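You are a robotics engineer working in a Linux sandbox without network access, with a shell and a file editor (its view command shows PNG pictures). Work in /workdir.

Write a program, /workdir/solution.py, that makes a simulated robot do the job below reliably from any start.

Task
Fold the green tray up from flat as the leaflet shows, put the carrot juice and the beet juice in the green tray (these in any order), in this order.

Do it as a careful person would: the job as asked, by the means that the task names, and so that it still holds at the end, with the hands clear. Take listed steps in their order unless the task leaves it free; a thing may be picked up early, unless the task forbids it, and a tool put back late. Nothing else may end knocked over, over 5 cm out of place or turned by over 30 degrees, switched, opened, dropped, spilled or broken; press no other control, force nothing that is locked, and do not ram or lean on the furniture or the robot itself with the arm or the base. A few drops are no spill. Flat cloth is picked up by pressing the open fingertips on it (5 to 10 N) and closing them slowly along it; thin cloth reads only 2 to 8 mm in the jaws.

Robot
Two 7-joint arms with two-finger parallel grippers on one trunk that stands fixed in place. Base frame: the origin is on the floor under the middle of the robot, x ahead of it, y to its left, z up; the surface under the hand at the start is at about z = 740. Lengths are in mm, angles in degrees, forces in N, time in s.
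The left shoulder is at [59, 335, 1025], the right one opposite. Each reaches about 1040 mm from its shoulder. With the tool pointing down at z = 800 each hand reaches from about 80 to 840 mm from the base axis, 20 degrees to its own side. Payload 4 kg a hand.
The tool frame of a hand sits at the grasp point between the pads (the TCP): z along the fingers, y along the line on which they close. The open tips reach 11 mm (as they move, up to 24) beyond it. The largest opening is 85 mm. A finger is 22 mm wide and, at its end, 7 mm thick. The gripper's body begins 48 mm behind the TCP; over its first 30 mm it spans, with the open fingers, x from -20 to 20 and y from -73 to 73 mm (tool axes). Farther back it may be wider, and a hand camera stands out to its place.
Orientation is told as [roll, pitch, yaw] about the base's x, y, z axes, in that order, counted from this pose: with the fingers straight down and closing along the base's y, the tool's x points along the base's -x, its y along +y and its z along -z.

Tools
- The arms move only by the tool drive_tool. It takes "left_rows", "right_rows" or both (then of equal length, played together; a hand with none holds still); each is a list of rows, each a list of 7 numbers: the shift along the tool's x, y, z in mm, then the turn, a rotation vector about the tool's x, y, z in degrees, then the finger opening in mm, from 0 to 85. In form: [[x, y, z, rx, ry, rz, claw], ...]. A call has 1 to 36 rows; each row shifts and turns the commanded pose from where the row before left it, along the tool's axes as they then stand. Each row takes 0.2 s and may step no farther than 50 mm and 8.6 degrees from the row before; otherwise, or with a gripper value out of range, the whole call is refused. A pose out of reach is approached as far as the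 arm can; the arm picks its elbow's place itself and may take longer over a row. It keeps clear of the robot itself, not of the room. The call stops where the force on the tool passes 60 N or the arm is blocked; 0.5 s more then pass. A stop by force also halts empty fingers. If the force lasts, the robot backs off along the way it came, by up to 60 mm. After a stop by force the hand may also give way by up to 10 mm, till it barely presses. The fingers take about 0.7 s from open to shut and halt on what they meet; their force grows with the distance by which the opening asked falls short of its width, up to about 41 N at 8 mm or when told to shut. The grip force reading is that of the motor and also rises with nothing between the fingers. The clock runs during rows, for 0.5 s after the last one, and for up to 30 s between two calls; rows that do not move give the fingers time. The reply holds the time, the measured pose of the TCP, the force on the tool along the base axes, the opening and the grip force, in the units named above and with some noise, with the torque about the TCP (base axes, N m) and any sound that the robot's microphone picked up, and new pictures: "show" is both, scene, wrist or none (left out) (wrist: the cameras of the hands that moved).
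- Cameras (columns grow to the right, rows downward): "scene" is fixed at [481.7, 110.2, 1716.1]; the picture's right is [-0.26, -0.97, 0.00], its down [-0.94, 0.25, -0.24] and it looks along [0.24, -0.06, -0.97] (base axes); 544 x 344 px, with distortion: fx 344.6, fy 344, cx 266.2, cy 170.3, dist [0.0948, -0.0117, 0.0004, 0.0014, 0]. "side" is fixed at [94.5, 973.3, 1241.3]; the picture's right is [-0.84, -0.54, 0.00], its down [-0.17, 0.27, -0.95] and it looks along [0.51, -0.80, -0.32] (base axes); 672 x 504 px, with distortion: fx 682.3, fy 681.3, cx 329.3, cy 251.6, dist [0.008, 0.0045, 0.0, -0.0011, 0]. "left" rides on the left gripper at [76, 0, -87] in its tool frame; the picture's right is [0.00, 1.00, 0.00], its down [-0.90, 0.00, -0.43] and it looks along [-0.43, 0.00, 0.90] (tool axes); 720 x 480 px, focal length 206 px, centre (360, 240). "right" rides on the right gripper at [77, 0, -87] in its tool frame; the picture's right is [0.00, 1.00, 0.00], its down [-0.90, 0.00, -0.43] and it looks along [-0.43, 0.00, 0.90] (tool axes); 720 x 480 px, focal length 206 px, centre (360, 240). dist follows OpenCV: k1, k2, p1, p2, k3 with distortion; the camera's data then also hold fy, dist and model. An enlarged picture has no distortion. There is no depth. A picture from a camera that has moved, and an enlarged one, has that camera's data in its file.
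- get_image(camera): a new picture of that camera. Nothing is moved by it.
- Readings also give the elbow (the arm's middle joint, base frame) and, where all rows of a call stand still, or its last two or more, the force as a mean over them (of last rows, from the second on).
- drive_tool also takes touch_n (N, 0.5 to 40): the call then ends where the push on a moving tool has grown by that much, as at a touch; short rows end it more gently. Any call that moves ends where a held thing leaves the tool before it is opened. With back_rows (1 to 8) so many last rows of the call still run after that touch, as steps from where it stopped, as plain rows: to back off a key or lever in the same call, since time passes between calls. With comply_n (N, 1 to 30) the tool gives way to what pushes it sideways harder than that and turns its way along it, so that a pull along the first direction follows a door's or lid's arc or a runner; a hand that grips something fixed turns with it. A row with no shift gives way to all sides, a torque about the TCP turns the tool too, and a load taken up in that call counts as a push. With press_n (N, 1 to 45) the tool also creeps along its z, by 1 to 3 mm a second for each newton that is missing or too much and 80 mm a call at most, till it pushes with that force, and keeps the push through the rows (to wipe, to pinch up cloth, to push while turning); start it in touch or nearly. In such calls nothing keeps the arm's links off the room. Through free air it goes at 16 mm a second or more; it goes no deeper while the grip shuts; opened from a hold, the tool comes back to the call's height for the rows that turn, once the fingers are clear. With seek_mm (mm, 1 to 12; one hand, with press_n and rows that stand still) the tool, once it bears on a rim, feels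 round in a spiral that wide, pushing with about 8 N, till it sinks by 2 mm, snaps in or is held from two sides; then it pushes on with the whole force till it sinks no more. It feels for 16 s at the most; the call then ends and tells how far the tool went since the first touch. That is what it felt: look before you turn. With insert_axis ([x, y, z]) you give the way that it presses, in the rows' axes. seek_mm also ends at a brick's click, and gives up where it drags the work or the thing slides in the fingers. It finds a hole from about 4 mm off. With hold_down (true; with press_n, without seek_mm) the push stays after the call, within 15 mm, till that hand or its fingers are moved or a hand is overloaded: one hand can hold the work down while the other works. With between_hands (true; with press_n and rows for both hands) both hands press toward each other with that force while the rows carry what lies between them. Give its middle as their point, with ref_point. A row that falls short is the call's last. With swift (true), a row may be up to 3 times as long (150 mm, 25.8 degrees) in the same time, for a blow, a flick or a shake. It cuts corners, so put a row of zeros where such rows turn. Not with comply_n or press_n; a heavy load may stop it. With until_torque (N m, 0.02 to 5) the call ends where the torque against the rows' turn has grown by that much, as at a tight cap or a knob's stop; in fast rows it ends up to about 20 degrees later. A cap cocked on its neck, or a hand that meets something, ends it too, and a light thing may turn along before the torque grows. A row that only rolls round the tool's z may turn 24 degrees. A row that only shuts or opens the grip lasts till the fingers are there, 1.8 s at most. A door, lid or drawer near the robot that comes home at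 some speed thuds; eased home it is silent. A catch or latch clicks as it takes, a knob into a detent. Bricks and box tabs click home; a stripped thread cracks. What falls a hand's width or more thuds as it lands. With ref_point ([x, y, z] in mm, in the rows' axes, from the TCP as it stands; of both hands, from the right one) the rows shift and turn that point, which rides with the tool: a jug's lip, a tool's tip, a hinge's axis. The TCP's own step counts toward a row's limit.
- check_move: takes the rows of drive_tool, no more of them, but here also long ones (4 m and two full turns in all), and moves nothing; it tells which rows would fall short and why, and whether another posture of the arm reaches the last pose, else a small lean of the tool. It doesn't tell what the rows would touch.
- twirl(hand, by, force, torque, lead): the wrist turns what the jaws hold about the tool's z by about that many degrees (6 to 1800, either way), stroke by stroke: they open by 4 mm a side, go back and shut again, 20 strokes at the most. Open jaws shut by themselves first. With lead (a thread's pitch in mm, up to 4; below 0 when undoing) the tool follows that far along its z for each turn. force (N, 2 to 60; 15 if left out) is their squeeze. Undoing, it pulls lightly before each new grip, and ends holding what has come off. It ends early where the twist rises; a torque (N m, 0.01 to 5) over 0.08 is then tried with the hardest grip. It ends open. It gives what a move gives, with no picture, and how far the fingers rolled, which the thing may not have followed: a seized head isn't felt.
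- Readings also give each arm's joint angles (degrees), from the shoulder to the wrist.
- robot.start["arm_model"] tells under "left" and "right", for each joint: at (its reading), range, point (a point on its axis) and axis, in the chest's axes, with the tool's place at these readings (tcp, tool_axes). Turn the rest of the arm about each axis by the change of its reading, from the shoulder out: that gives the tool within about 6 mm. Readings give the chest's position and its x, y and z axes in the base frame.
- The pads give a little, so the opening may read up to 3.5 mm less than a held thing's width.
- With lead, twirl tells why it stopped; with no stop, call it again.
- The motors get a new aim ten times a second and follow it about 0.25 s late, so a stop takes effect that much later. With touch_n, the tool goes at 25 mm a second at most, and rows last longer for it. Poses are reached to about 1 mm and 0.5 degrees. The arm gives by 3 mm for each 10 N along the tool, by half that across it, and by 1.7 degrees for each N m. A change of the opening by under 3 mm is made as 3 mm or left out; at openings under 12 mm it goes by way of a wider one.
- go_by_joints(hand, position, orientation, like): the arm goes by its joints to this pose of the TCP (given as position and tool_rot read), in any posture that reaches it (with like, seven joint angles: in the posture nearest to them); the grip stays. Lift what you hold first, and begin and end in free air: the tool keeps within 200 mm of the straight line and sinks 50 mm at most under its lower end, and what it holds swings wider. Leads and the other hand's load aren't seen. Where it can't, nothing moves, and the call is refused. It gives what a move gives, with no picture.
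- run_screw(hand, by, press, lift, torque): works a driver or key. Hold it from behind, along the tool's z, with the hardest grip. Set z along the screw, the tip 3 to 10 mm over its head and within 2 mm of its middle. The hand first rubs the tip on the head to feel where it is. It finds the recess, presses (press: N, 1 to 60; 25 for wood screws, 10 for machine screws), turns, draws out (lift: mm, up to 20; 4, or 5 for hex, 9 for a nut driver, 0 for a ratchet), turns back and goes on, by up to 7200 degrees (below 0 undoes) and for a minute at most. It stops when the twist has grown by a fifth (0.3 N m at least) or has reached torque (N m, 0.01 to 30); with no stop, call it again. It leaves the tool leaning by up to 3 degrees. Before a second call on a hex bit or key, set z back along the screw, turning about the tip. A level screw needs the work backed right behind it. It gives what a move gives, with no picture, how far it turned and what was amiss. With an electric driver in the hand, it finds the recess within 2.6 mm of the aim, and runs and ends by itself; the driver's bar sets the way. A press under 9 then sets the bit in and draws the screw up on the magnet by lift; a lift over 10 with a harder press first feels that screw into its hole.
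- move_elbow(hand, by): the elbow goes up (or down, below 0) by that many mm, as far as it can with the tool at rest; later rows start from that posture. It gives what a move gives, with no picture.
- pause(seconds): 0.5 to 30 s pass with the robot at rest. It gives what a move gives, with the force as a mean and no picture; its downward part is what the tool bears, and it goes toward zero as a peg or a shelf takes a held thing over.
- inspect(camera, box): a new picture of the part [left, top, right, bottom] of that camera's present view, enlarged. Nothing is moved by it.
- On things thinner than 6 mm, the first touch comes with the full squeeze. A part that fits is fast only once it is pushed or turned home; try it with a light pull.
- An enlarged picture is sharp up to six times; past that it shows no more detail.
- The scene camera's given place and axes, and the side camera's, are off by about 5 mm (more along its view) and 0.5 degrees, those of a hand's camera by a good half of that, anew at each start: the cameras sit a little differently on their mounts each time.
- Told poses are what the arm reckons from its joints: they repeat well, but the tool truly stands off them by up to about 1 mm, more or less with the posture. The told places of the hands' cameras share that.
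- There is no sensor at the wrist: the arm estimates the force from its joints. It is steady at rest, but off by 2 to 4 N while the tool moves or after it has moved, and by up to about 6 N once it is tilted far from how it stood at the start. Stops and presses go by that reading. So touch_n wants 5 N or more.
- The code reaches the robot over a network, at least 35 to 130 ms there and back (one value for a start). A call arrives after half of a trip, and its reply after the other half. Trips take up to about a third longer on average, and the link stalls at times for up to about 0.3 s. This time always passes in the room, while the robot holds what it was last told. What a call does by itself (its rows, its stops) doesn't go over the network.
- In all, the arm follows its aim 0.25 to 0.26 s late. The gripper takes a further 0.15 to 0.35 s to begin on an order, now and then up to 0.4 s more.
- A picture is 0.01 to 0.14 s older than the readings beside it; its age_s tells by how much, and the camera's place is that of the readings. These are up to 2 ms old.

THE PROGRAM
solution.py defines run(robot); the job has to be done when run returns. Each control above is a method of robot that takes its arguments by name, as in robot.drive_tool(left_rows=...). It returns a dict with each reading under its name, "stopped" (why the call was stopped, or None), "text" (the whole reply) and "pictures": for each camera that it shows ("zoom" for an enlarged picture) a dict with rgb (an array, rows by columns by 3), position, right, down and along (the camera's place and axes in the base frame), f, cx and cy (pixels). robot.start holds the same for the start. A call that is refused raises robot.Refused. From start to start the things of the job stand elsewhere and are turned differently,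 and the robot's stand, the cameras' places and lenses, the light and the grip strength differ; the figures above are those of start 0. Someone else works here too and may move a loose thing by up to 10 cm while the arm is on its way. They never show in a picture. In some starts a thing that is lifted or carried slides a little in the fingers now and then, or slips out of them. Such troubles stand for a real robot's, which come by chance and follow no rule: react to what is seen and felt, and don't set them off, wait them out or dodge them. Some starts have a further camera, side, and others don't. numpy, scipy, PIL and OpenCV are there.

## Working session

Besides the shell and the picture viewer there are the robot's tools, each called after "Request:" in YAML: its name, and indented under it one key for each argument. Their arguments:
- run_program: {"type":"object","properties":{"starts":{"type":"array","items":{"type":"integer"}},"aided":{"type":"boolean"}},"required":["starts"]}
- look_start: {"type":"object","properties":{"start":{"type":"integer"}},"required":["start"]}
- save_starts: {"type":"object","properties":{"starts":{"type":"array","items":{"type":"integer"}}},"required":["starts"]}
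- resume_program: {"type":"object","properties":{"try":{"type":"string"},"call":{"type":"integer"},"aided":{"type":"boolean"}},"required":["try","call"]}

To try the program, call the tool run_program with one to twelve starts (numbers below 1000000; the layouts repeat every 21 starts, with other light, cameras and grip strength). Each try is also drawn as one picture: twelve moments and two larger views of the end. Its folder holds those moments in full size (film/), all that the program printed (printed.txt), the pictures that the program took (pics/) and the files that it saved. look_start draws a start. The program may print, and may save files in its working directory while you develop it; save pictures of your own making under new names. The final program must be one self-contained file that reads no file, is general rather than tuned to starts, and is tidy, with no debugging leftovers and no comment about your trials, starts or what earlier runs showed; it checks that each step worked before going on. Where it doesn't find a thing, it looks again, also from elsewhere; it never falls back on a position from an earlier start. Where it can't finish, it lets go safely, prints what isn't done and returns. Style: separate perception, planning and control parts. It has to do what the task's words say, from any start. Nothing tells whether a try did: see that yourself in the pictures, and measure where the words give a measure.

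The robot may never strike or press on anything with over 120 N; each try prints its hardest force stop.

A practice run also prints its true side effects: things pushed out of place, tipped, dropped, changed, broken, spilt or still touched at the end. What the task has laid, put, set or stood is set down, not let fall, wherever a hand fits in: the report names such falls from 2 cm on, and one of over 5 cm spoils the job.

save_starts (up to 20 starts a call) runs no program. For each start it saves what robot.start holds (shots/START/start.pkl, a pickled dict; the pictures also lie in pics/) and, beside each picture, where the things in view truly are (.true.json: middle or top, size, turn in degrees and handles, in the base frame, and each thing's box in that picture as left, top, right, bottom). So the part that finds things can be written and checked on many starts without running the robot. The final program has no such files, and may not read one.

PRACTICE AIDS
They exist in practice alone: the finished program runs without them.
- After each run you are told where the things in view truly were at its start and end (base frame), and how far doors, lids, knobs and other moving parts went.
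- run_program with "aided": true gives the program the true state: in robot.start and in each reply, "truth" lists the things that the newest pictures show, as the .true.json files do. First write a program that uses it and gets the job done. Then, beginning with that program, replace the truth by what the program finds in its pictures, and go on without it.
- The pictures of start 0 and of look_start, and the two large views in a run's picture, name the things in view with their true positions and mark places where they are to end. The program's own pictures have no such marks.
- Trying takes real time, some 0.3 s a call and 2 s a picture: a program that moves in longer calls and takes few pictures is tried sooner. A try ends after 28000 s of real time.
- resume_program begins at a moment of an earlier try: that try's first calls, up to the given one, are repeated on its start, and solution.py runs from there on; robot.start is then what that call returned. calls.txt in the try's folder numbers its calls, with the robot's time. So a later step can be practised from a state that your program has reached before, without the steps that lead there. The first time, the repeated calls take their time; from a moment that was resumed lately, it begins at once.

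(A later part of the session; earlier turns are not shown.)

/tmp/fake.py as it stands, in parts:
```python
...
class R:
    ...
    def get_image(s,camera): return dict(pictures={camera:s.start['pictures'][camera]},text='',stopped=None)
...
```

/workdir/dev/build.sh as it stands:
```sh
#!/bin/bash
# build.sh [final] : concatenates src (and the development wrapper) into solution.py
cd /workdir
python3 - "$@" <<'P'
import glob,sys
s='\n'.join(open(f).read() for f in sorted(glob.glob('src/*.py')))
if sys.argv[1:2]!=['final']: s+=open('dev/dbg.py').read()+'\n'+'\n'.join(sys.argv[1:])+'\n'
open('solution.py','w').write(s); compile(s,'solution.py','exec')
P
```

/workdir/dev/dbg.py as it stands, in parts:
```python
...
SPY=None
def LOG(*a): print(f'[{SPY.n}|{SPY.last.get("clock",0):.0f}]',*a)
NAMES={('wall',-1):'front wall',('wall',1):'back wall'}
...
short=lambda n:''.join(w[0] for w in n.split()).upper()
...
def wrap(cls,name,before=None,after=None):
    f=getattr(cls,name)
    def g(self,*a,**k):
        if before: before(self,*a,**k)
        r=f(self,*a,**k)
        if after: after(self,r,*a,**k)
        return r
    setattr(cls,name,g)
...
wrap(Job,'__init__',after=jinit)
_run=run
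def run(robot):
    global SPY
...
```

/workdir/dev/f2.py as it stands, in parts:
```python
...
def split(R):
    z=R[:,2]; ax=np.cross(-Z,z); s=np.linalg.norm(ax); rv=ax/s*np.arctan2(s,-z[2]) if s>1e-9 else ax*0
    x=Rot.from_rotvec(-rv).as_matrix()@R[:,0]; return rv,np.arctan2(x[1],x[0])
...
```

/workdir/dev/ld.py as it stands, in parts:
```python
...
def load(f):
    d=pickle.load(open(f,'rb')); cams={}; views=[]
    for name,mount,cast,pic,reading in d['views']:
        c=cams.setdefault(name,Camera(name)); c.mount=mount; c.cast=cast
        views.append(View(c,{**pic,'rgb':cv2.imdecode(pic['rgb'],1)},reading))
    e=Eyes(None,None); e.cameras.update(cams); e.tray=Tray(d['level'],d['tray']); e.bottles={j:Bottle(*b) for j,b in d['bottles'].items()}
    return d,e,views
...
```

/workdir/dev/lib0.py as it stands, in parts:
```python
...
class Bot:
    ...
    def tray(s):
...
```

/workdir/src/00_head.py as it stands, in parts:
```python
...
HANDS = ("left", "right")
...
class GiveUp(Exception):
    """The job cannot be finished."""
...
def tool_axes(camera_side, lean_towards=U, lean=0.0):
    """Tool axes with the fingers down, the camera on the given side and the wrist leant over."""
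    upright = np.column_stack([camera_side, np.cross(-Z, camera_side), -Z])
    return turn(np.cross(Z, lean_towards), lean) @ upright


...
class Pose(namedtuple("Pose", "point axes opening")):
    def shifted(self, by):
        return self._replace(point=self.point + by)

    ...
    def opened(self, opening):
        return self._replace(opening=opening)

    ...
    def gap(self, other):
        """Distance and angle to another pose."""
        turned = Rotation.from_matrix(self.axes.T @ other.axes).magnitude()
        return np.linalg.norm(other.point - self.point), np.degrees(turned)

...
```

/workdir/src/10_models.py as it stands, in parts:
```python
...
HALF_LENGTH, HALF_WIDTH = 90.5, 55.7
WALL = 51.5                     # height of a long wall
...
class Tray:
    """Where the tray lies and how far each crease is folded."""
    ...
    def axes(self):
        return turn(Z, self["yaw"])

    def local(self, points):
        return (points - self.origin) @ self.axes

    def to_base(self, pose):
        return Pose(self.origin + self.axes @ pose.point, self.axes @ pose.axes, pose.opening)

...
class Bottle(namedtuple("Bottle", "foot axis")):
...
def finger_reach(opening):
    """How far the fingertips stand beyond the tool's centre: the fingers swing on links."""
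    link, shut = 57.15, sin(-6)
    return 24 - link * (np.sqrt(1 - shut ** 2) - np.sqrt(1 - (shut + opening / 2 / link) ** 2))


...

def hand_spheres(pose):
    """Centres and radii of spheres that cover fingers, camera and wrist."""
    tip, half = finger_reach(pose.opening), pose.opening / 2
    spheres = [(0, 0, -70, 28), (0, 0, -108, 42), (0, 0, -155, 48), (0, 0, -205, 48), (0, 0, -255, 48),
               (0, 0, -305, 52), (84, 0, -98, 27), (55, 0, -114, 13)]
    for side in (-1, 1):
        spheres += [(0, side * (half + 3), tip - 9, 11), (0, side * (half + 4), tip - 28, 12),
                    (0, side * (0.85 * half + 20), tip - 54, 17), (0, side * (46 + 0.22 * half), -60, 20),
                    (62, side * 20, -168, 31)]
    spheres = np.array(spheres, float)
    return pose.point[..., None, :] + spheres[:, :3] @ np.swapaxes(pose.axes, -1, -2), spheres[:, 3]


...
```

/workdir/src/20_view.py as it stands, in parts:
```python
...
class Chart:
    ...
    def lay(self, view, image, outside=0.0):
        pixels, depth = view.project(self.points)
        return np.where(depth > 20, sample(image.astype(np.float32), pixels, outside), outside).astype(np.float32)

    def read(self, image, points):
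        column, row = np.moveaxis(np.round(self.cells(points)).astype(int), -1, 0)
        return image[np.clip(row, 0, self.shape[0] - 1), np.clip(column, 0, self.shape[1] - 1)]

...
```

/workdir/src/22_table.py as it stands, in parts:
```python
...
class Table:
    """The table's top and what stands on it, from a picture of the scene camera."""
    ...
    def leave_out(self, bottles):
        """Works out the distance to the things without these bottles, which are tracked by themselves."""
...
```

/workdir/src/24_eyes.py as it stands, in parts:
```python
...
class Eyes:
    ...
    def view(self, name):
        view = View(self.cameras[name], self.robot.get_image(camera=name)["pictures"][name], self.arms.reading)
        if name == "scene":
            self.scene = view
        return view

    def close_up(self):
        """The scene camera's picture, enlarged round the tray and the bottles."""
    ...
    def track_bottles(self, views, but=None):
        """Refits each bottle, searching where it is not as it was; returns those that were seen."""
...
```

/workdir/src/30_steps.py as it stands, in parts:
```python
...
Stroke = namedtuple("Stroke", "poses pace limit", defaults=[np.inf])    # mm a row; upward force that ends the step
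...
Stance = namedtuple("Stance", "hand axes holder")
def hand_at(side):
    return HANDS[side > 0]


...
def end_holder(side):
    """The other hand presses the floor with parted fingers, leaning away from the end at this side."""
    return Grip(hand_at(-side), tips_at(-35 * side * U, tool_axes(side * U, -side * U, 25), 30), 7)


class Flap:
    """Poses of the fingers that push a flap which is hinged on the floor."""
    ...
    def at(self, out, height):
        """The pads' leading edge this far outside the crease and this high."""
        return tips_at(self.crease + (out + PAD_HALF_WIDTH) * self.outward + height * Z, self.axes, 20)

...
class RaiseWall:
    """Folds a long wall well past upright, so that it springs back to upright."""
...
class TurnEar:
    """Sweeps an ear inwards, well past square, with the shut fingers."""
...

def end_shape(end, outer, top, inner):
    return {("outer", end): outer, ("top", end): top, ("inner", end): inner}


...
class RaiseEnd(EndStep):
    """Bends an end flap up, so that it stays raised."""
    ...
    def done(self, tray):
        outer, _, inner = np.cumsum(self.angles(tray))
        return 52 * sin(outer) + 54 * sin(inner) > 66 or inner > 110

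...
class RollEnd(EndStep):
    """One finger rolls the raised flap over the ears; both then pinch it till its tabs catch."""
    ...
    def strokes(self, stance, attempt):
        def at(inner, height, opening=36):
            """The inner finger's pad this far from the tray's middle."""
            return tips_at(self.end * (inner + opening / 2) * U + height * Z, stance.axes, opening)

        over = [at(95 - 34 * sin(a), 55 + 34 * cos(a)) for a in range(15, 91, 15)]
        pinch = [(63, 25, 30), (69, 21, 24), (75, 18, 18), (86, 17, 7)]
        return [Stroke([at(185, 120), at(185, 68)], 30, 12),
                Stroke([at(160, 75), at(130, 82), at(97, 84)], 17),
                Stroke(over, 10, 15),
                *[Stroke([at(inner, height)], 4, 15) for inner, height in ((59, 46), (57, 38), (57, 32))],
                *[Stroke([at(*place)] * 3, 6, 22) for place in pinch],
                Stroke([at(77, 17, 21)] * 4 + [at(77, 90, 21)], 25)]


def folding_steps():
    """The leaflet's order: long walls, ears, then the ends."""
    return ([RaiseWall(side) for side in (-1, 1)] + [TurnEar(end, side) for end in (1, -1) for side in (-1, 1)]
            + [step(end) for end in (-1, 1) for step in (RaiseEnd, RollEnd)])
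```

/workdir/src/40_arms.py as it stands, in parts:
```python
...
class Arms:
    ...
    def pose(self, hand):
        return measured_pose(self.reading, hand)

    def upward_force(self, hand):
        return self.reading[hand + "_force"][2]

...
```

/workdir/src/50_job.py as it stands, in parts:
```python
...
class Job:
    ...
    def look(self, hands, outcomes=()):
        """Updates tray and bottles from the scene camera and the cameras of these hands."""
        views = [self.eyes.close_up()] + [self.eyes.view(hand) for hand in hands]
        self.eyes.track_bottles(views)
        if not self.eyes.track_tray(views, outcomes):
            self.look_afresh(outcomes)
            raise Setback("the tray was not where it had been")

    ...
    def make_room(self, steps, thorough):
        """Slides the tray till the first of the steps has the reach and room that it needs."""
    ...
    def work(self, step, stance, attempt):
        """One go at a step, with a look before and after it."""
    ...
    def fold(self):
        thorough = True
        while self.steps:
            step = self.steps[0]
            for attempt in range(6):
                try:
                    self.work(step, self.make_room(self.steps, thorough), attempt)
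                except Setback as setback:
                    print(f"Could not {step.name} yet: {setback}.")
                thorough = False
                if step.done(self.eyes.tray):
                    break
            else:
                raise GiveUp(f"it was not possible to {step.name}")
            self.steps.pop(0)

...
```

View /workdir/m.png

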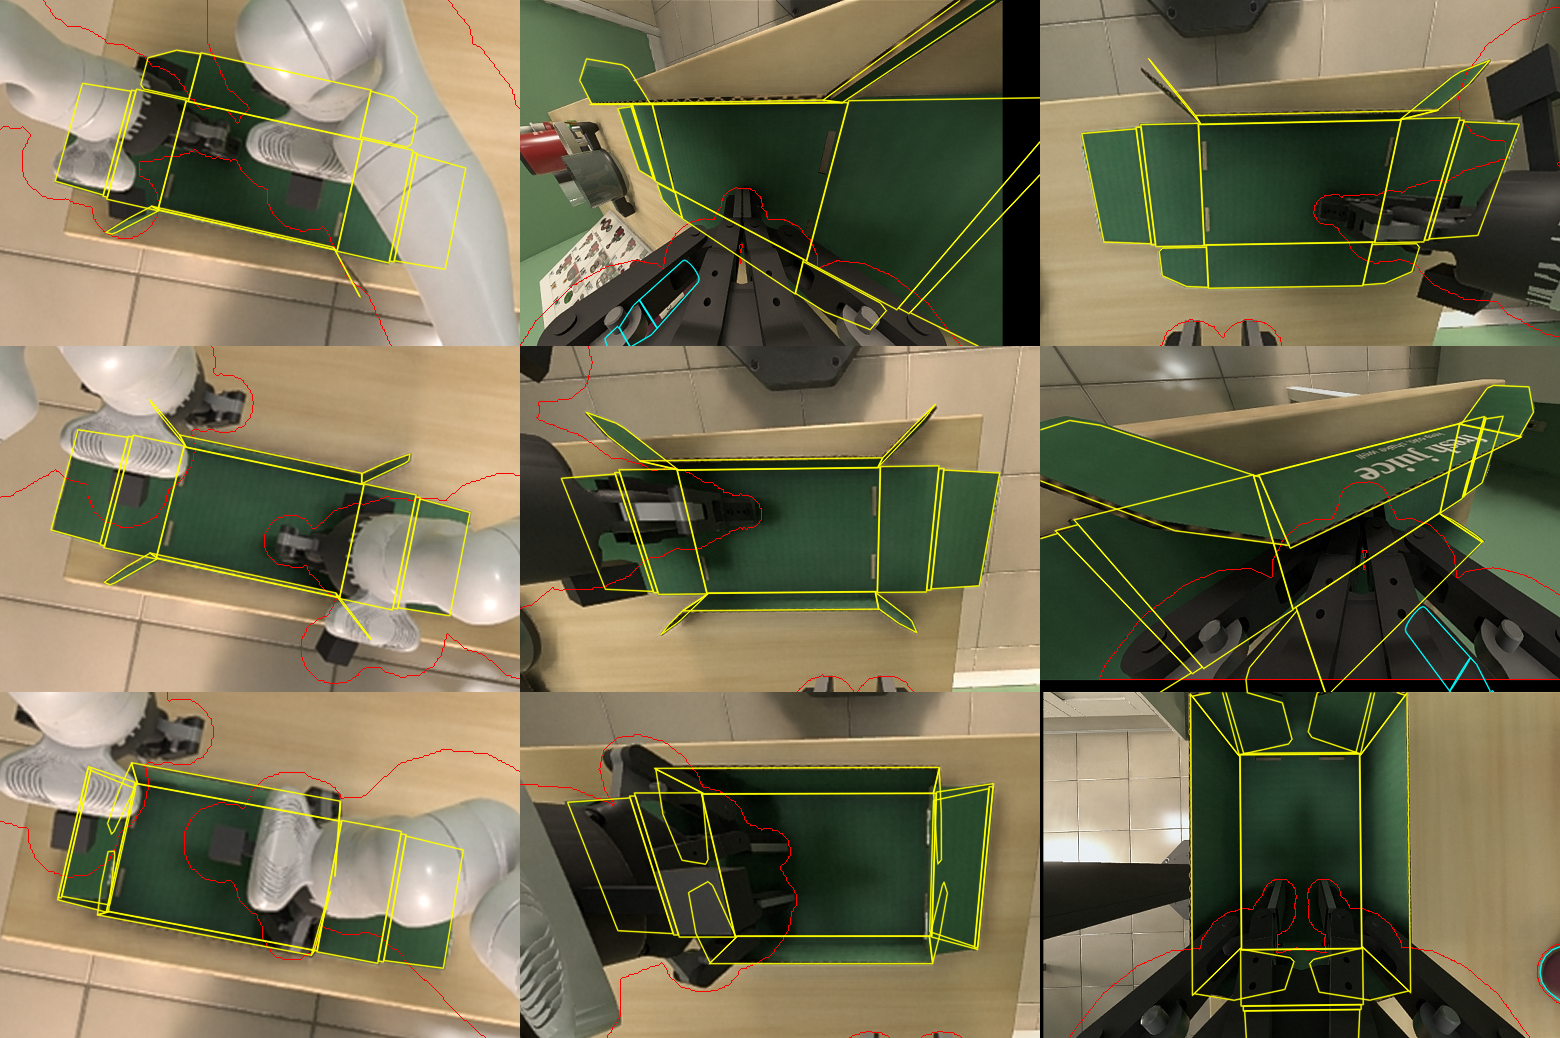

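```bash
cd /workdir; python3 - <<'E'
p='src/30_steps.py'; s=open(p).read()
s=s.replace('''def end_shape(''','''class SquareWall:
    """Pushes a wall back upright; turning the ears drags it outwards, which lifts their tops."""

    def __init__(self, end, side):
        self.end, self.side, self.key = end, side, ("wall", side)
        self.name = f"square the {'far' if side > 0 else 'near'} wall"
        self.result = {self.key: 87.0}
        self.outcomes = [[{self.key: angle} for angle in range(60, 95, 4)]]

    def done(self, tray):
        return tray[self.key] > 84

    def stances(self):
        for camera in (-V, V):
            yield Stance(hand_at(self.end), tool_axes(camera), end_holder(self.end))

    def strokes(self, stance, attempt):
        flap = Flap(self.end * 55 * U + self.side * HALF_WIDTH * V, self.side * V, WALL, stance.axes)
        return [Stroke([flap.at(26, 90), flap.at(26, 40)], 25, 12),
                Stroke([flap.at(-3 - min(attempt, 2), 40)] * 2, 4),
                Stroke([flap.at(8, 40)], 2),
                Stroke([flap.at(20, 90)], 25)]


def end_shape(''')
s=s.replace('''                *[Stroke([at(*place)] * 3, 6, 22) for place in pinch],
''','''                *[Stroke([at(*place)] * 3, 6, 22) for place in pinch],
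                Stroke([at(86, 12, 7)] * 2 + [at(86, 15, 7)], 2),
''')
s=s.replace('''    return ([RaiseWall(side) for side in (-1, 1)] + [TurnEar(end, side) for end in (1, -1) for side in (-1, 1)]
            + [step(end) for end in (-1, 1) for step in (RaiseEnd, RollEnd)])''','''    steps = [RaiseWall(side) for side in (-1, 1)] + [TurnEar(end, side) for end in (1, -1) for side in (-1, 1)]
    for end in (-1, 1):
        steps += [RaiseEnd(end), SquareWall(end, -1), SquareWall(end, 1), RollEnd(end)]
    return steps''')
open(p,'w').write(s)
p='src/50_job.py'; s=open(p).read()
s=s.replace('''        views = [self.eyes.close_up()] + [self.eyes.view(hand) for hand in hands]
        self.eyes.track_bottles(views)''','''        heights = {hand: camera_point(self.arms.pose(hand))[2] - self.arms.level for hand in hands}
        views = [self.eyes.close_up()] + [self.eyes.view(hand) for hand in hands if heights[hand] > 115]
        self.eyes.track_bottles(views)''')
s=s.replace('''            for attempt in range(6):
                try:
                    self.work(step, self.make_room(self.steps, thorough), attempt)
                except Setback as setback:
                    print(f"Could not {step.name} yet: {setback}.")
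                thorough = False
                if step.done(self.eyes.tray):
                    break
            else:
                raise GiveUp(f"it was not possible to {step.name}")
''','''            for attempt in range(6):
                if step.done(self.eyes.tray):
                    break
                try:
                    self.work(step, self.make_room(self.steps, thorough), attempt)
                except Setback as setback:
                    print(f"Could not {step.name} yet: {setback}.")
                thorough = False
            if not step.done(self.eyes.tray):
                raise GiveUp(f"it was not possible to {step.name}")
''')
open(p,'w').write(s)
p='src/10_models.py'; s=open(p).read()
s=s.replace('''def hand_spheres(pose):''','''def camera_point(pose):
    return pose.point + pose.axes @ [76, 0, -87]


def hand_spheres(pose):''')
open(p,'w').write(s)
p='dev/dbg.py'; s=open(p).read()
s=s.replace('''_run=run
''','''RESUME=None; EDIT=None
_survey=Job.survey
def survey(s):
    if not RESUME: return _survey(s)
    d=pickle.load(open('/workdir/runs/'+RESUME[0],'rb')); e=s.eyes
    import glob
    for f in sorted(glob.glob('/workdir/runs/'+RESUME[0].split('/')[0]+'/look_*_tray.pkl'))[:6]+['/workdir/runs/'+RESUME[0]]:
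        for name,mount,cast,pic,reading in pickle.load(open(f,'rb'))['views']: e.cameras[name].mount=mount; e.cameras[name].cast=cast
    e.tray=Tray(d['level'],d['tray']); s.arms.level=d['level']; e.bottles={j:Bottle(*b) for j,b in d['bottles'].items()}
    v=e.view('scene'); e.table=Table(v,e.tray); e.table.things&=e.table.chart.lay(v,v.covered)==0; e.table.leave_out(e.bottles.values())
    s.steps=s.steps[RESUME[1]:]; s.thorough=False
    if s.steps:
        for h in HANDS:
            if s.arms.upward_force(h)>10:
                g=next(s.steps[0].stances()).holder
                if g.hand==h and s.arms.pose(h).gap(e.tray.to_base(g.pose))[1]<5: s.holder=g; s.arms.aim[h]=s.arms.pressing[h]=s.arms.aim[h].shifted(-s.arms.upward_force(h)/3*Z).opened(g.pose.opening)
    s.look([h for h in HANDS if s.arms.pose(h).point[0]>430],d.get('outcomes',()))
    if EDIT: EDIT(s)
Job.survey=survey
_mr=Job.make_room
Job.make_room=lambda s,steps,thorough:_mr(s,steps,thorough and not RESUME)
TRACE=()
def trace(s,r,h,p,pace=45,*a,**k):
    if pace<30 and JOB.steps and any(w in JOB.steps[0].name for w in TRACE):
        t=SPY.truth; t0=dict(SHOWN2); out=''
        for k_,n in NAMES.items():
            v=t.get('green tray '+n,{}).get('now')
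            if v is not None and abs(v-SHOWN2.get(n,0))>1: SHOWN2[n]=v; out+=f' {short(n)}={v:.0f}'
        q=s.pose(h); LOG('   ',JOB.eyes.tray.local(q.point+q.axes[:,2]*finger_reach(q.opening)).round().astype(int),f'op{q.opening:.0f} g{s.reading[h+"_grasp_force"]:.0f} F',(JOB.eyes.tray.axes.T@s.reading[h+'_force']).round().astype(int),out,*[f'{a}={b}' for a,b in s.reading.items() if not a.startswith(HANDS+('chest','clock','text','truth','pictures','stopped'))])
SHOWN2={}
def peek(s,r,h,p,pace=45,*a,**k):
    if pace<30 and JOB.steps and any(w in JOB.steps[0].name for w in TRACE): SPY.get_image(camera=h)
wrap(Arms,'follow',after=peek); wrap(Arms,'follow',after=trace)
_run=run
''')
open(p,'w').write(s)
E
dev/build.sh "RESUME=('024_start8/look_186_tray.pkl',9)" "TRACE=('lock',)" "def EDIT(s): s.steps=s.steps[:1]; Job.fill=lambda s:None; RollEnd.done=lambda s,t,n=[]:n.append(1) or len(n)>1"; sed -n 180,186p runs/024_start8/calls.txt
```

```text
180 338.9 s drive_tool
181 341.3 s drive_tool
182 342.8 s drive_tool
183 343.8 s drive_tool
184 343.9 s inspect
185 344.1 s get_image
186 344.2 s get_image
```

Request:
resume_program:
  try: "024_start8"
  call: 183
  aided: true

```text
start 8: the program ran to its end; ended at 381 s after 38 calls; force stops 0; side effects: gift is still touched; picture: runs/025_start8/film.png
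truly, at the start (base frame, mm): green tray middle [658.0, 7.0, 741.0], turned -85.0 degrees; carrot juice middle [866.0, 142.0, 806.0], turned 97.0 degrees; green tray inside top [662.0, 7.0, 742.0], turned -85.0 degrees; beet juice middle [817.0, -51.0, 806.0], turned 156.0 degrees; juicing bowl middle [640.0, -279.0, 776.0], turned 0.0 degrees; green tray right front ear middle [588.0, -113.0, 741.0], turned to -0.0 degrees (shut 90.0, open 0.0); green tray right inner wall middle [673.0, -166.0, 741.0], turned to -0.0 degrees (shut 90.0, open 0.0); green tray right wall top middle [671.0, -138.0, 741.0], turned to -0.0 degrees (shut 90.0, open 0.0); wiper cage middle [575.0, -413.0, 765.0], turned -90.0 degrees; green tray right outer wall middle [668.0, -110.0, 741.0], turned to 0.0 degrees (shut 90.0, open 0.0); green tray left inner wall middle [643.0, 179.0, 741.0], turned to -0.0 degrees (shut 90.0, open 0.0); green tray left front ear middle [568.0, 112.0, 741.0], turned to -0.0 degrees (shut 90.0, open 0.0); green tray front wall middle [576.0, 0.0, 741.0], turned to -0.0 degrees (shut 90.0, open 0.0); green tray left wall top middle [646.0, 151.0, 741.0], turned to -0.0 degrees (shut 90.0, open 0.0); green tray left outer wall middle [648.0, 123.0, 741.0], turned to 0.0 degrees (shut 90.0, open 0.0); cone strainer middle [706.0, -412.0, 768.0], turned -90.0 degrees
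truly, at the end (base frame, mm): green tray middle [571.0, 71.0, 741.0], turned -91.0 degrees; carrot juice middle [866.0, 142.0, 806.0], turned 97.0 degrees; green tray inside top [575.0, 71.0, 742.0], turned -91.0 degrees; beet juice middle [817.0, -51.0, 806.0], turned 156.0 degrees; green tray right front ear middle [534.0, -18.0, 768.0], turned to 85.5 degrees (shut 90.0, open 0.0); green tray right back ear middle [605.0, -23.0, 768.0], turned to 77.9 degrees (shut 90.0, open 0.0); green tray back wall middle [630.0, 70.0, 767.0], turned to 82.5 degrees (shut 90.0, open 0.0); green tray front wall middle [512.0, 73.0, 767.0], turned to 82.5 degrees (shut 90.0, open 0.0); green tray right outer wall middle [569.0, -45.0, 741.0], turned to 0.0 degrees (shut 90.0, open 0.0); green tray right wall top middle [568.0, -74.0, 741.0], turned to 1.0 degrees (shut 90.0, open 0.0); green tray right inner wall middle [567.0, -102.0, 742.0], turned to -0.0 degrees (shut 90.0, open 0.0); green tray left back ear middle [608.0, 163.0, 768.0], turned to 81.3 degrees (shut 90.0, open 0.0); green tray left front ear middle [538.0, 164.0, 768.0], turned to 81.3 degrees (shut 90.0, open 0.0); green tray left inner wall middle [573.0, 173.0, 798.0], turned to 70.1 degrees (shut 90.0, open 0.0); green tray left outer wall middle [573.0, 179.0, 761.0], turned to 50.6 degrees (shut 90.0, open 0.0); green tray left wall top middle [574.0, 196.0, 784.0], turned to 31.6 degrees (shut 90.0, open 0.0)
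truly, parts that move: green tray right front ear turns from 90 (shut) to 0 (open) degrees: -0 at the start, -77.9 to 159.5 on the way, 85.5 at the end; green tray right inner wall turns from 90 (shut) to 0 (open) degrees: -0 at the start, -0 to -0 on the way, -0 at the end; green tray right wall top turns from 90 (shut) to 0 (open) degrees: -0 at the start, -0 to 1.1 on the way, 1 at the end; green tray right outer wall turns from 90 (shut) to 0 (open) degrees: 0 at the start, 0 to 0 on the way, 0 at the end; green tray left inner wall turns from 90 (shut) to 0 (open) degrees: -0 at the start, -0 to 122.7 on the way, 70.1 at the end; green tray left front ear turns from 90 (shut) to 0 (open) degrees: -0 at the start, -77.9 to 149.4 on the way, 81.3 at the end; green tray front wall turns from 90 (shut) to 0 (open) degrees: -0 at the start, -0 to 165.2 on the way, 82.5 at the end; green tray left wall top turns from 90 (shut) to 0 (open) degrees: -0 at the start, -0 to 64.9 on the way, 31.6 at the end
[4|344]  bottle carrot True [861.9 140.8 805.4]  like 0.83 [-4.1 -1.2] 0
[4|344]  bottle beet True [814.1 -49.8 805.4]  like 0.48 [-2.9  1.2] 0
[4|344]  tray 0.96 [568.8  70.3 -91. ] err[-1.2 -0.7  0. ] FW=80/80 BW=77/78 LFE=85/77 LBE=79/75 LOW=39/42 LWT=4/1 RFE=85/86 RBE=83/78
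[4|344] lock the left end l [ 0 -1]  m14
[10|358]     [-115    0   85] op36 g1 F [-1  2  2]  FW=79 BW=77 LFE=82 LBE=80 LOW=59 LWT=44 LIW=24 RFE=86 RBE=78 RWT=1
[12|360]     [-79   0  56] op36 g0 F [0 2 2]  LFE=90 LBE=92 LOW=88 LWT=65 LIW=26
[14|361]     [-77   0  47] op36 g0 F [-1  2  2]  BW=78 LFE=96 LBE=98 LOW=92 LWT=58 LIW=47
[16|363]     [-75   0  39] op36 g0 F [0 1 1]  LFE=93 LBE=94 LOW=90 LWT=56 LIW=61
[18|364]     [-75   0  34] op36 g0 F [0 2 2]  LWT=55 LIW=70
[20|366]     [-78  -1  26] op30 g1 F [-1  1  2]  LFE=90 LBE=91 LWT=51 LIW=89
[22|367]     [-81   0  22] op25 g1 F [-1  1  2]  LBE=90 LOW=89 LWT=48 LIW=102
[24|368]     [-85  -1  20] op17 g6 F [-2  1  4]  BW=80 LIW=113
[25|370]   STOP stopped in row 3 (left hand): the held thing left the tool; the commanded pose is now the 
[28|372]     [-90   0  18] op6 g16 F [-3  0  2]  FW=82 BW=82 LOW=90 LWT=58 LIW=121
[30|374]     [-90   0  18] op6 g16 F [-3 -1  6] 
[32|376]     [-87   0  90] op21 g0 F [-1  2  0]  LFE=81 LBE=81 LOW=51 LWT=32 LIW=70
[37|379]  tray 0.98 [569.5  72.2 -91. ] err[-1.5  1.2 -0. ] BW=82/82 LFE=86/81 LBE=79/81 LOW=48/51 LWT=74/32 LIW=91/70
Not done: put the carrot juice in the tray; put the beet juice in the tray.
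[38|379] end [569.5  72.2 -91. ] err[-1.5  1.2 -0. ] FW=83/82 BW=82/82 LFE=86/81 LBE=79/81 LOW=48/51 LWT=74/32 LIW=91/70 RFE=85/86 RBE=83/78 real 69s cpu 3s
```

```bash
cd /workdir; dev/build.sh "RESUME=('024_start8/look_186_tray.pkl',7)" "TRACE=('lock','square')" "def EDIT(s): s.steps=s.steps[:3]; Job.fill=lambda s:None; RollEnd.done=lambda s,t,n=[]:n.append(1) or len(n)>1"
```

```text
(no output)
```

Request:
resume_program:
  try: "024_start8"
  call: 183
  aided: true

```text
start 8: the program ran to its end; ended at 401 s after 58 calls; force stops 0; side effects: gift is still touched; picture: runs/026_start8/film.png
truly, at the start (base frame, mm): green tray middle [658.0, 7.0, 741.0], turned -85.0 degrees; carrot juice middle [866.0, 142.0, 806.0], turned 97.0 degrees; green tray inside top [662.0, 7.0, 742.0], turned -85.0 degrees; beet juice middle [817.0, -51.0, 806.0], turned 156.0 degrees; juicing bowl middle [640.0, -279.0, 776.0], turned 0.0 degrees; green tray right front ear middle [588.0, -113.0, 741.0], turned to -0.0 degrees (shut 90.0, open 0.0); green tray right inner wall middle [673.0, -166.0, 741.0], turned to -0.0 degrees (shut 90.0, open 0.0); green tray right wall top middle [671.0, -138.0, 741.0], turned to -0.0 degrees (shut 90.0, open 0.0); wiper cage middle [575.0, -413.0, 765.0], turned -90.0 degrees; green tray right outer wall middle [668.0, -110.0, 741.0], turned to 0.0 degrees (shut 90.0, open 0.0); green tray left inner wall middle [643.0, 179.0, 741.0], turned to -0.0 degrees (shut 90.0, open 0.0); green tray left front ear middle [568.0, 112.0, 741.0], turned to -0.0 degrees (shut 90.0, open 0.0); green tray front wall middle [576.0, 0.0, 741.0], turned to -0.0 degrees (shut 90.0, open 0.0); green tray left wall top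 middle [646.0, 151.0, 741.0], turned to -0.0 degrees (shut 90.0, open 0.0); green tray left outer wall middle [648.0, 123.0, 741.0], turned to 0.0 degrees (shut 90.0, open 0.0); cone strainer middle [706.0, -412.0, 768.0], turned -90.0 degrees
truly, at the end (base frame, mm): green tray middle [571.0, 71.0, 741.0], turned -91.0 degrees; carrot juice middle [866.0, 142.0, 806.0], turned 97.0 degrees; green tray inside top [575.0, 71.0, 742.0], turned -91.0 degrees; beet juice middle [817.0, -51.0, 806.0], turned 156.0 degrees; green tray right front ear middle [537.0, -18.0, 766.0], turned to 85.5 degrees (shut 90.0, open 0.0); green tray right back ear middle [602.0, -23.0, 766.0], turned to 78.0 degrees (shut 90.0, open 0.0); green tray back wall middle [628.0, 70.0, 767.0], turned to 88.0 degrees (shut 90.0, open 0.0); green tray front wall middle [514.0, 73.0, 767.0], turned to 89.0 degrees (shut 90.0, open 0.0); green tray right outer wall middle [568.0, -46.0, 741.0], turned to -0.0 degrees (shut 90.0, open 0.0); green tray right wall top middle [567.0, -74.0, 741.0], turned to 1.0 degrees (shut 90.0, open 0.0); green tray right inner wall middle [567.0, -102.0, 742.0], turned to -0.0 degrees (shut 90.0, open 0.0); green tray left front ear middle [541.0, 166.0, 766.0], turned to 76.8 degrees (shut 90.0, open 0.0); green tray left back ear middle [607.0, 165.0, 766.0], turned to 74.8 degrees (shut 90.0, open 0.0); green tray left outer wall middle [574.0, 188.0, 747.0], turned to 13.0 degrees (shut 90.0, open 0.0); green tray left wall top middle [575.0, 215.0, 753.0], turned to 1.2 degrees (shut 90.0, open 0.0); green tray left inner wall middle [575.0, 242.0, 761.0], turned to 1.2 degrees (shut 90.0, open 0.0)
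truly, parts that move: green tray right front ear turns from 90 (shut) to 0 (open) degrees: -0 at the start, -0 to 85.5 on the way, 85.5 at the end; green tray right inner wall turns from 90 (shut) to 0 (open) degrees: -0 at the start, -0 to -0 on the way, -0 at the end; green tray right wall top turns from 90 (shut) to 0 (open) degrees: -0 at the start, -0 to 1.1 on the way, 1 at the end; green tray right outer wall turns from 90 (shut) to 0 (open) degrees: 0 at the start, 0 to 0 on the way, -0 at the end; green tray left inner wall turns from 90 (shut) to 0 (open) degrees: -0 at the start, -0 to 1.4 on the way, 1.2 at the end; green tray left front ear turns from 90 (shut) to 0 (open) degrees: -0 at the start, -0 to 88.4 on the way, 76.8 at the end; green tray front wall turns from 90 (shut) to 0 (open) degrees: -0 at the start, -0 to 91.8 on the way, 89 at the end; green tray left wall top turns from 90 (shut) to 0 (open) degrees: -0 at the start, -0 to 1.4 on the way, 1.2 at the end
[4|344]  bottle carrot True [861.9 140.8 805.4]  like 0.83 [-4.1 -1.2] 0
[4|344]  bottle beet True [814.1 -49.8 805.4]  like 0.48 [-2.9  1.2] 0
[4|344]  tray 0.95 [568.8  70.2 -91. ] err[-1.2 -0.8  0. ] FW=80/80 BW=78/78 LFE=85/77 LBE=79/75 LOW=39/42 LWT=4/1 RFE=85/86 RBE=83/78
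[4|344] square the near wall l [ 0 -1]  m14
[9|355]     [-56 -93  42] op20 g0 F [-2  1 -1]  FW=80 BW=78 LFE=77 LBE=75 LOW=42 LWT=1 LIW=1 RFE=86 RBE=78 RWT=1
[11|358]     [-55 -66  41] op20 g0 F [-1 -3  1]  FW=92 LFE=88 LOW=38
[13|360]     [-55 -75  41] op20 g0 F [ 0  2 -1]  FW=90 LFE=86
[15|362]     [-55 -87  91] op20 g0 F [-1  1 -1] 
[20|366]  tray 0.97 [569.8  71.8 -91. ] err[-0.2  0.8  0. ] FW=89/89 LFE=85/86
[20|366] square the far wall l [ 0 -1]  m14
[24|370]     [-55  93  40] op20 g0 F [-2  2  1] 
[26|373]     [-55  67  40] op20 g0 F [0 5 0]  BW=92 LBE=88 LOW=37
[28|375]     [-54  76  41] op20 g0 F [0 1 1]  BW=87 LBE=83
[30|376]     [-54  87  91] op20 g0 F [-1  2  0] 
[35|379]  tray 0.96 [569.6  71.7 -90.9] err[-0.4  0.7  0.1] BW=87/87 LBE=79/82 LOW=36/37
[35|379] lock the left end l [ 0 -1]  m14
[40|387]     [-115    1   84] op36 g0 F [-1  3  0] 
[42|389]     [-79   0  55] op36 g0 F [-1  2  1] 
[44|390]     [-76   0  46] op36 g0 F [-2  1  2] 
[46|392]     [-74   0  39] op36 g0 F [-2 -1  4]  LOW=35
[48|393]     [-74  -1  37] op36 g2 F [-3 -4 11]  BW=90 LOW=18
[50|394]     [-78  -2  35] op32 g4 F [-5 -8 19]  BW=92 LOW=-0
[52|396]     [-81  -1  35] op26 g5 F [ -6 -11  26] 
[57|399]  tray 0.97 [570.6  71.9 -91.2] err[-0.4  0.9 -0.2] LFE=84/77 LBE=80/75 LOW=12/13
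Could not lock the left end yet: the fingers bear on something.
Not done: put the carrot juice in the tray; put the beet juice in the tray.
[58|399] end [570.6  71.9 -91.2] err[-0.4  0.9 -0.2] FW=89/89 BW=89/88 LFE=84/77 LBE=80/75 LOW=12/13 RFE=85/86 RBE=83/78 real 94s cpu 5s
```

```bash
cd /workdir; python3 - <<'E'
p='src/30_steps.py'; s=open(p).read()
s=s.replace("[RaiseEnd(end), SquareWall(end, -1), SquareWall(end, 1), RollEnd(end)]","[SquareWall(end, -1), SquareWall(end, 1), RaiseEnd(end), RollEnd(end)]")
s=s.replace('''        return [Stroke([at(185, 120), at(185, 68)], 30, 12),
                Stroke([at(160, 75), at(130, 82), at(97, 84)], 17),''','''        return [Stroke([at(196, 120), at(196, 48)], 30, 12),
                Stroke([at(180, 56), at(170, 67), at(158, 76), at(130, 82), at(97, 84)], 17),''')
s=s.replace("> 66 or inner > 110","> 60 or inner > 110")
s=s.replace('''                Stroke([at(86, 12, 7)] * 2 + [at(86, 15, 7)], 2),
''','')
open(p,'w').write(s)
E
dev/build.sh "RESUME=('024_start8/look_186_tray.pkl',6)" "TRACE=('lock',)"
```

```text
(no output)
```

Request:
resume_program:
  try: "024_start8"
  call: 183
  aided: true

```text
start 8: the program ran to its end; ended at 586 s after 202 calls; force stops 0; side effects: none; picture: runs/027_start8/film.png
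truly, at the start (base frame, mm): green tray middle [658.0, 7.0, 741.0], turned -85.0 degrees; carrot juice middle [866.0, 142.0, 806.0], turned 97.0 degrees; green tray inside top [662.0, 7.0, 742.0], turned -85.0 degrees; beet juice middle [817.0, -51.0, 806.0], turned 156.0 degrees; juicing bowl middle [640.0, -279.0, 776.0], turned 0.0 degrees; green tray right front ear middle [588.0, -113.0, 741.0], turned to -0.0 degrees (shut 90.0, open 0.0); green tray right inner wall middle [673.0, -166.0, 741.0], turned to -0.0 degrees (shut 90.0, open 0.0); green tray right wall top middle [671.0, -138.0, 741.0], turned to -0.0 degrees (shut 90.0, open 0.0); wiper cage middle [575.0, -413.0, 765.0], turned -90.0 degrees; green tray right outer wall middle [668.0, -110.0, 741.0], turned to 0.0 degrees (shut 90.0, open 0.0); green tray left inner wall middle [643.0, 179.0, 741.0], turned to -0.0 degrees (shut 90.0, open 0.0); green tray left front ear middle [568.0, 112.0, 741.0], turned to -0.0 degrees (shut 90.0, open 0.0); green tray front wall middle [576.0, 0.0, 741.0], turned to -0.0 degrees (shut 90.0, open 0.0); green tray left wall top middle [646.0, 151.0, 741.0], turned to -0.0 degrees (shut 90.0, open 0.0); green tray left outer wall middle [648.0, 123.0, 741.0], turned to 0.0 degrees (shut 90.0, open 0.0); cone strainer middle [706.0, -412.0, 768.0], turned -90.0 degrees
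truly, at the end (base frame, mm): green tray middle [572.0, 72.0, 741.0], turned -92.0 degrees; carrot juice middle [866.0, 142.0, 806.0], turned 97.0 degrees; green tray inside top [576.0, 71.0, 742.0], turned -92.0 degrees; beet juice middle [817.0, -51.0, 806.0], turned 156.0 degrees; wiper cage middle [575.0, -413.0, 765.0], turned -90.0 degrees; green tray left wall top middle [575.0, 160.0, 793.0], turned to 85.4 degrees (shut 90.0, open 0.0); green tray left front ear middle [542.0, 161.0, 766.0], turned to 89.5 degrees (shut 90.0, open 0.0); green tray left outer wall middle [575.0, 163.0, 767.0], turned to 89.5 degrees (shut 90.0, open 0.0); green tray left inner wall middle [575.0, 157.0, 768.0], turned to 93.8 degrees (shut 90.0, open 0.0); juicing bowl middle [640.0, -279.0, 776.0], turned 0.0 degrees; green tray left back ear middle [608.0, 159.0, 767.0], turned to 89.5 degrees (shut 90.0, open 0.0); green tray front wall middle [515.0, 73.0, 767.0], turned to 87.6 degrees (shut 90.0, open 0.0); green tray right wall top middle [569.0, -54.0, 781.0], turned to 59.1 degrees (shut 90.0, open 0.0); cone strainer middle [706.0, -412.0, 768.0], turned -90.0 degrees; green tray right inner wall middle [569.0, -34.0, 800.0], turned to 33.5 degrees (shut 90.0, open 0.0); green tray right front ear middle [537.0, -18.0, 766.0], turned to 85.6 degrees (shut 90.0, open 0.0)
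truly, parts that move: green tray right front ear turns from 90 (shut) to 0 (open) degrees: -0 at the start, -0 to 90 on the way, 85.6 at the end; green tray right inner wall turns from 90 (shut) to 0 (open) degrees: -0 at the start, -0 to 67.6 on the way, 33.5 at the end; green tray right wall top turns from 90 (shut) to 0 (open) degrees: -0 at the start, -0 to 102.4 on the way, 59.1 at the end; green tray right outer wall turns from 90 (shut) to 0 (open) degrees: 0 at the start, 0 to 90.5 on the way, 46.5 at the end; green tray left inner wall turns from 90 (shut) to 0 (open) degrees: -0 at the start, -0 to 95.3 on the way, 93.8 at the end; green tray left front ear turns from 90 (shut) to 0 (open) degrees: -0 at the start, -0 to 90 on the way, 89.5 at the end; green tray front wall turns from 90 (shut) to 0 (open) degrees: -0 at the start, -0 to 91.8 on the way, 87.6 at the end; green tray left wall top turns from 90 (shut) to 0 (open) degrees: -0 at the start, -0 to 103 on the way, 85.4 at the end
F [ 0 -1  1] 
[123|502]     [79  1 55] op36 g0 F [-2 -1  1]  ROW=48 RWT=71 RIW=38
[125|504]     [77  2 51] op37 g2 F [-1 -3 10]  RWT=76 RIW=40
[127|505]     [75  2 51] op38 g4 F [ 2 -5 20]  RBE=89 ROW=50 RWT=83 RIW=33
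[132|509]  tray 0.97 [573.3  69.9 -91.7] err[ 0.3 -1.1  0.3]
Could not lock the right end yet: the fingers bear on something.
[132|509] lock the right end r [ 0 -1] try 2 m14
[137|516]     [115  -1  84] op36 g0 F [-3  0  0]  RBE=84 RWT=59
[139|518]     [79 -1 55] op36 g0 F [-2 -1  1]  ROW=48 RWT=71 RIW=38
[141|520]     [77 -1 51] op37 g1 F [ 0 -2  8]  RBE=86 RWT=76 RIW=41
[143|521]     [75 -1 51] op38 g5 F [ 4 -6 20]  BW=87 RBE=88 RWT=85 RIW=31
[148|526]  tray 0.97 [573.3  69.9 -91.7] err[ 0.3 -1.1  0.3]
Could not lock the right end yet: the fingers bear on something.
[148|526] lock the right end r [ 0 -1] try 3 m14
[153|533]     [115   0  84] op36 g0 F [-1 -1 -1]  RBE=84 ROW=49 RWT=59 RIW=34
[155|535]     [78  0 54] op36 g0 F [-2 -1  1]  ROW=48 RWT=72 RIW=39
[157|536]     [77  0 51] op37 g2 F [-1 -3  8]  RBE=86 RWT=76 RIW=41
[159|538]     [76  0 50] op38 g5 F [ 3 -8 20]  RWT=86 RIW=30
[164|541]  tray 0.97 [573.5  70.1 -91.7] err[ 0.5 -0.9  0.3]
Could not lock the right end yet: the fingers bear on something.
[164|541] lock the right end r [ 0 -1] try 4 m14
[169|550]     [115   1  84] op36 g0 F [-1 -2  0]  RBE=84 RWT=59 RIW=34
[171|552]     [78  1 55] op36 g0 F [-2  0  1]  RWT=72 RIW=38
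[173|553]     [77  1 51] op37 g2 F [-1 -1  7]  RBE=86 ROW=46 RWT=77 RIW=41
[175|555]     [77  1 50] op38 g5 F [ 3 -6 19]  RWT=86 RIW=31
[180|558]  tray 0.97 [573.5  70.6 -91.7] err[ 0.5 -0.4  0.3] ROW=47/47 RWT=72/59
Could not lock the right end yet: the fingers bear on something.
[180|558] lock the right end r [ 0 -1] try 5 m14
[185|565]     [115  -1  84] op36 g0 F [-2 -1  0]  RBE=84 RWT=59 RIW=34
[187|568]     [79 -1 55] op36 g0 F [-2 -1  1]  RWT=71 RIW=39
[189|569]     [77  0 51] op37 g2 F [ 0 -3  8]  RWT=77 RIW=41
[191|570]     [76  0 50] op38 g5 F [ 4 -7 20]  RBE=86 RWT=85 RIW=32
[196|574]  tray 0.97 [573.5  71.  -91.7] err[ 0.5 -0.   0.3] RWT=58/59 RIW=54/34
Could not lock the right end yet: the fingers bear on something.
Stopped: it was not possible to lock the right end.
Not done: lock the right end; put the carrot juice in the tray; put the beet juice in the tray.
[202|586] end [573.5  71.  -91.7] err[ 1.5 -1.   0.3] FW=86/88 BW=89/87 LFE=85/90 LBE=85/90 LOW=89/90 LWT=91/85 LIW=92/94 RFE=86/86 RBE=84/84 ROW=47/46 RWT=58/59 RIW=54/34 real 400s cpu 11s
```

```bash
cd /workdir; sed -n 4,50p runs/027_start8/printed.txt | cut -c1-170; ls runs/027_start8/pics | grep png | tr '\n' ' ' | cut -c1-1200
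```

```text
[4|344] square the near wall l [ 0 -1]  m14
[16|365]  tray 0.97 [570.3  72.  -91.2] err[-0.7  1.  -0.2] FW=89/89 LFE=86/86 LOW=37/38
[16|365] square the far wall l [ 0 -1]  m14
[27|380]  tray 0.96 [570.2  71.6 -91.2] err[-0.8  0.6 -0.2] BW=87/87 LBE=80/83
[27|380] lock the left end l [ 0 -1]  m14
[32|388]     [-114    0   85] op36 g0 F [-1  2  0]  FW=88 BW=84 LFE=90 LBE=90 LOW=90 LWT=6 LIW=5 RFE=86 RBE=78 RWT=1
[34|391]     [-78   0  56] op36 g0 F [-2  2  3]  LWT=76 LIW=12
[36|393]     [-76   0  46] op36 g0 F [-2  3  4]  LWT=91
[38|394]     [-74  -1  39] op36 g0 F [-3  2  3]  LWT=97 LIW=16
[40|395]     [-74   0  33] op36 g1 F [-2  2  3]  BW=86 LWT=102 LIW=19
[42|397]     [-77  -1  25] op30 g1 F [-1  2  1]  LIW=34
[44|398]     [-80   0  22] op24 g1 F [0 3 2]  LIW=45
[46|400]     [-83  -1  18] op18 g1 F [1 2 2]  LIW=57
[48|401]     [-86   0  19] op13 g19 F [2 0 2]  LOW=89 LWT=85 LIW=84
[50|404]     [-87   0  91] op21 g0 F [ 0  2 -1]  LIW=95
[55|407]  tray 0.99 [572.4  74.1 -91.3] err[ 1.4  2.1 -0.3] FW=86/88 LFE=85/90 LBE=85/90 LOW=91/90 LWT=91/84 LIW=92/95
[55|407] raise the right end r [-1  0]  m14
[56|409]   STOP stopped in row 3 (right hand): the held thing left the tool; the commanded pose is now the
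[87|460]  tray 0.97 [572.8  72.5 -91.8] err[-0.2  1.5  0.2] ROW=36/41 RWT=5/4 RIW=4/1
[87|460] lock the right end r [ 0 -1]  m14
[93|472]     [114   0  84] op36 g0 F [-1 -1  1]  BW=84 LIW=94 RFE=90 RBE=90 ROW=90 RWT=8 RIW=5
[95|474]     [78  0 55] op36 g0 F [-2 -1  2]  RWT=78 RIW=12
[97|476]     [76  0 47] op36 g0 F [-2 -1  2]  RWT=91
[99|477]     [74 -1 39] op36 g0 F [-3  0  2]  RWT=97 RIW=18
[101|478]     [74 -1 33] op36 g1 F [-2  1  2]  BW=86 RWT=101 RIW=21
[103|480]     [77 -1 25] op30 g1 F [-1  0  2]  RWT=102 RIW=36
[105|482]     [80 -1 22] op25 g1 F [0 1 1]  RIW=46
[107|484]     [84 -1 20] op18 g8 F [2 0 4]  RIW=59
[109|485]     [85 -1 20] op16 g25 F [-3  0  5]  ROW=89 RWT=97 RIW=68
[111|487]     [86 -1 90] op22 g0 F [-2  0 -1]  RFE=86 RBE=84 ROW=52 RWT=59 RIW=34
[116|491]  tray 0.97 [573.2  71.  -91.6] err[ 0.2 -0.   0.4] RBE=84/84 ROW=51/52 RWT=88/59 RIW=91/34
[116|491] lock the right end r [ 0 -1] try 1 m14
[121|500]     [115   1  84] op36 g0 F [ 0 -1  1] 
[123|502]     [79  1 55] op36 g0 F [-2 -1  1]  ROW=48 RWT=71 RIW=38
[125|504]     [77  2 51] op37 g2 F [-1 -3 10]  RWT=76 RIW=40
[127|505]     [75  2 51] op38 g4 F [ 2 -5 20]  RBE=89 ROW=50 RWT=83 RIW=33
[132|509]  tray 0.97 [573.3  69.9 -91.7] err[ 0.3 -1.1  0.3]
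Could not lock the right end yet: the fingers bear on something.
[132|509] lock the right end r [ 0 -1] try 2 m14
[137|516]     [115  -1  84] op36 g0 F [-3  0  0]  RBE=84 RWT=59
[139|518]     [79 -1 55] op36 g0 F [-2 -1  1]  ROW=48 RWT=71 RIW=38
[141|520]     [77 -1 51] op37 g1 F [ 0 -2  8]  RBE=86 RWT=76 RIW=41
[143|521]     [75 -1 51] op38 g5 F [ 4 -6 20]  BW=87 RBE=88 RWT=85 RIW=31
[148|526]  tray 0.97 [573.3  69.9 -91.7] err[ 0.3 -1.1  0.3]
Could not lock the right end yet: the fingers bear on something.
[148|526] lock the right end r [ 0 -1] try 3 m14
[153|533]     [115   0  84] op36 g0 F [-1 -1 -1]  RBE=84 ROW=49 RWT=59 RIW=34
219_scene.png 220_zoom.png 221_left.png 222_right.png 233_zoom.png 234_left.png 235_right.png 244_zoom.png 245_left.png 246_right.png 252_left.png 254_left.png 256_left.png 258_left.png 260_left.png 262_left.png 264_left.png 266_left.png 268_left.png 271_left.png 274_zoom.png 275_left.png 276_right.png 284_zoom.png 285_left.png 292_zoom.png 293_left.png 294_right.png 308_zoom.png 309_left.png 310_right.png 316_right.png 318_right.png 321_right.png 323_right.png 325_right.png 327_right.png 329_right.png 331_right.png 333_right.png 335_right.png 338_zoom.png 339_left.png 340_right.png 345_right.png 348_right.png 350_right.png 352_right.png 355_zoom.png 356_left.png 357_right.png 362_right.png 364_right.png 366_right.png 368_right.png 371_zoom.png 372_left.png 373_right.png 379_right.png 381_right.png 383_right.png 385_right.png 388_zoom.png 389_left.png 390_right.png 395_right.png 397_right.png 399_right.png 401_right.png 405_zoom.png 406_left.png 407_right.png 412_right.png 414_right.png 416_right.png 418_right.png 421_zoom.png 422_left.png 423_right.png 429_scene.png 
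```

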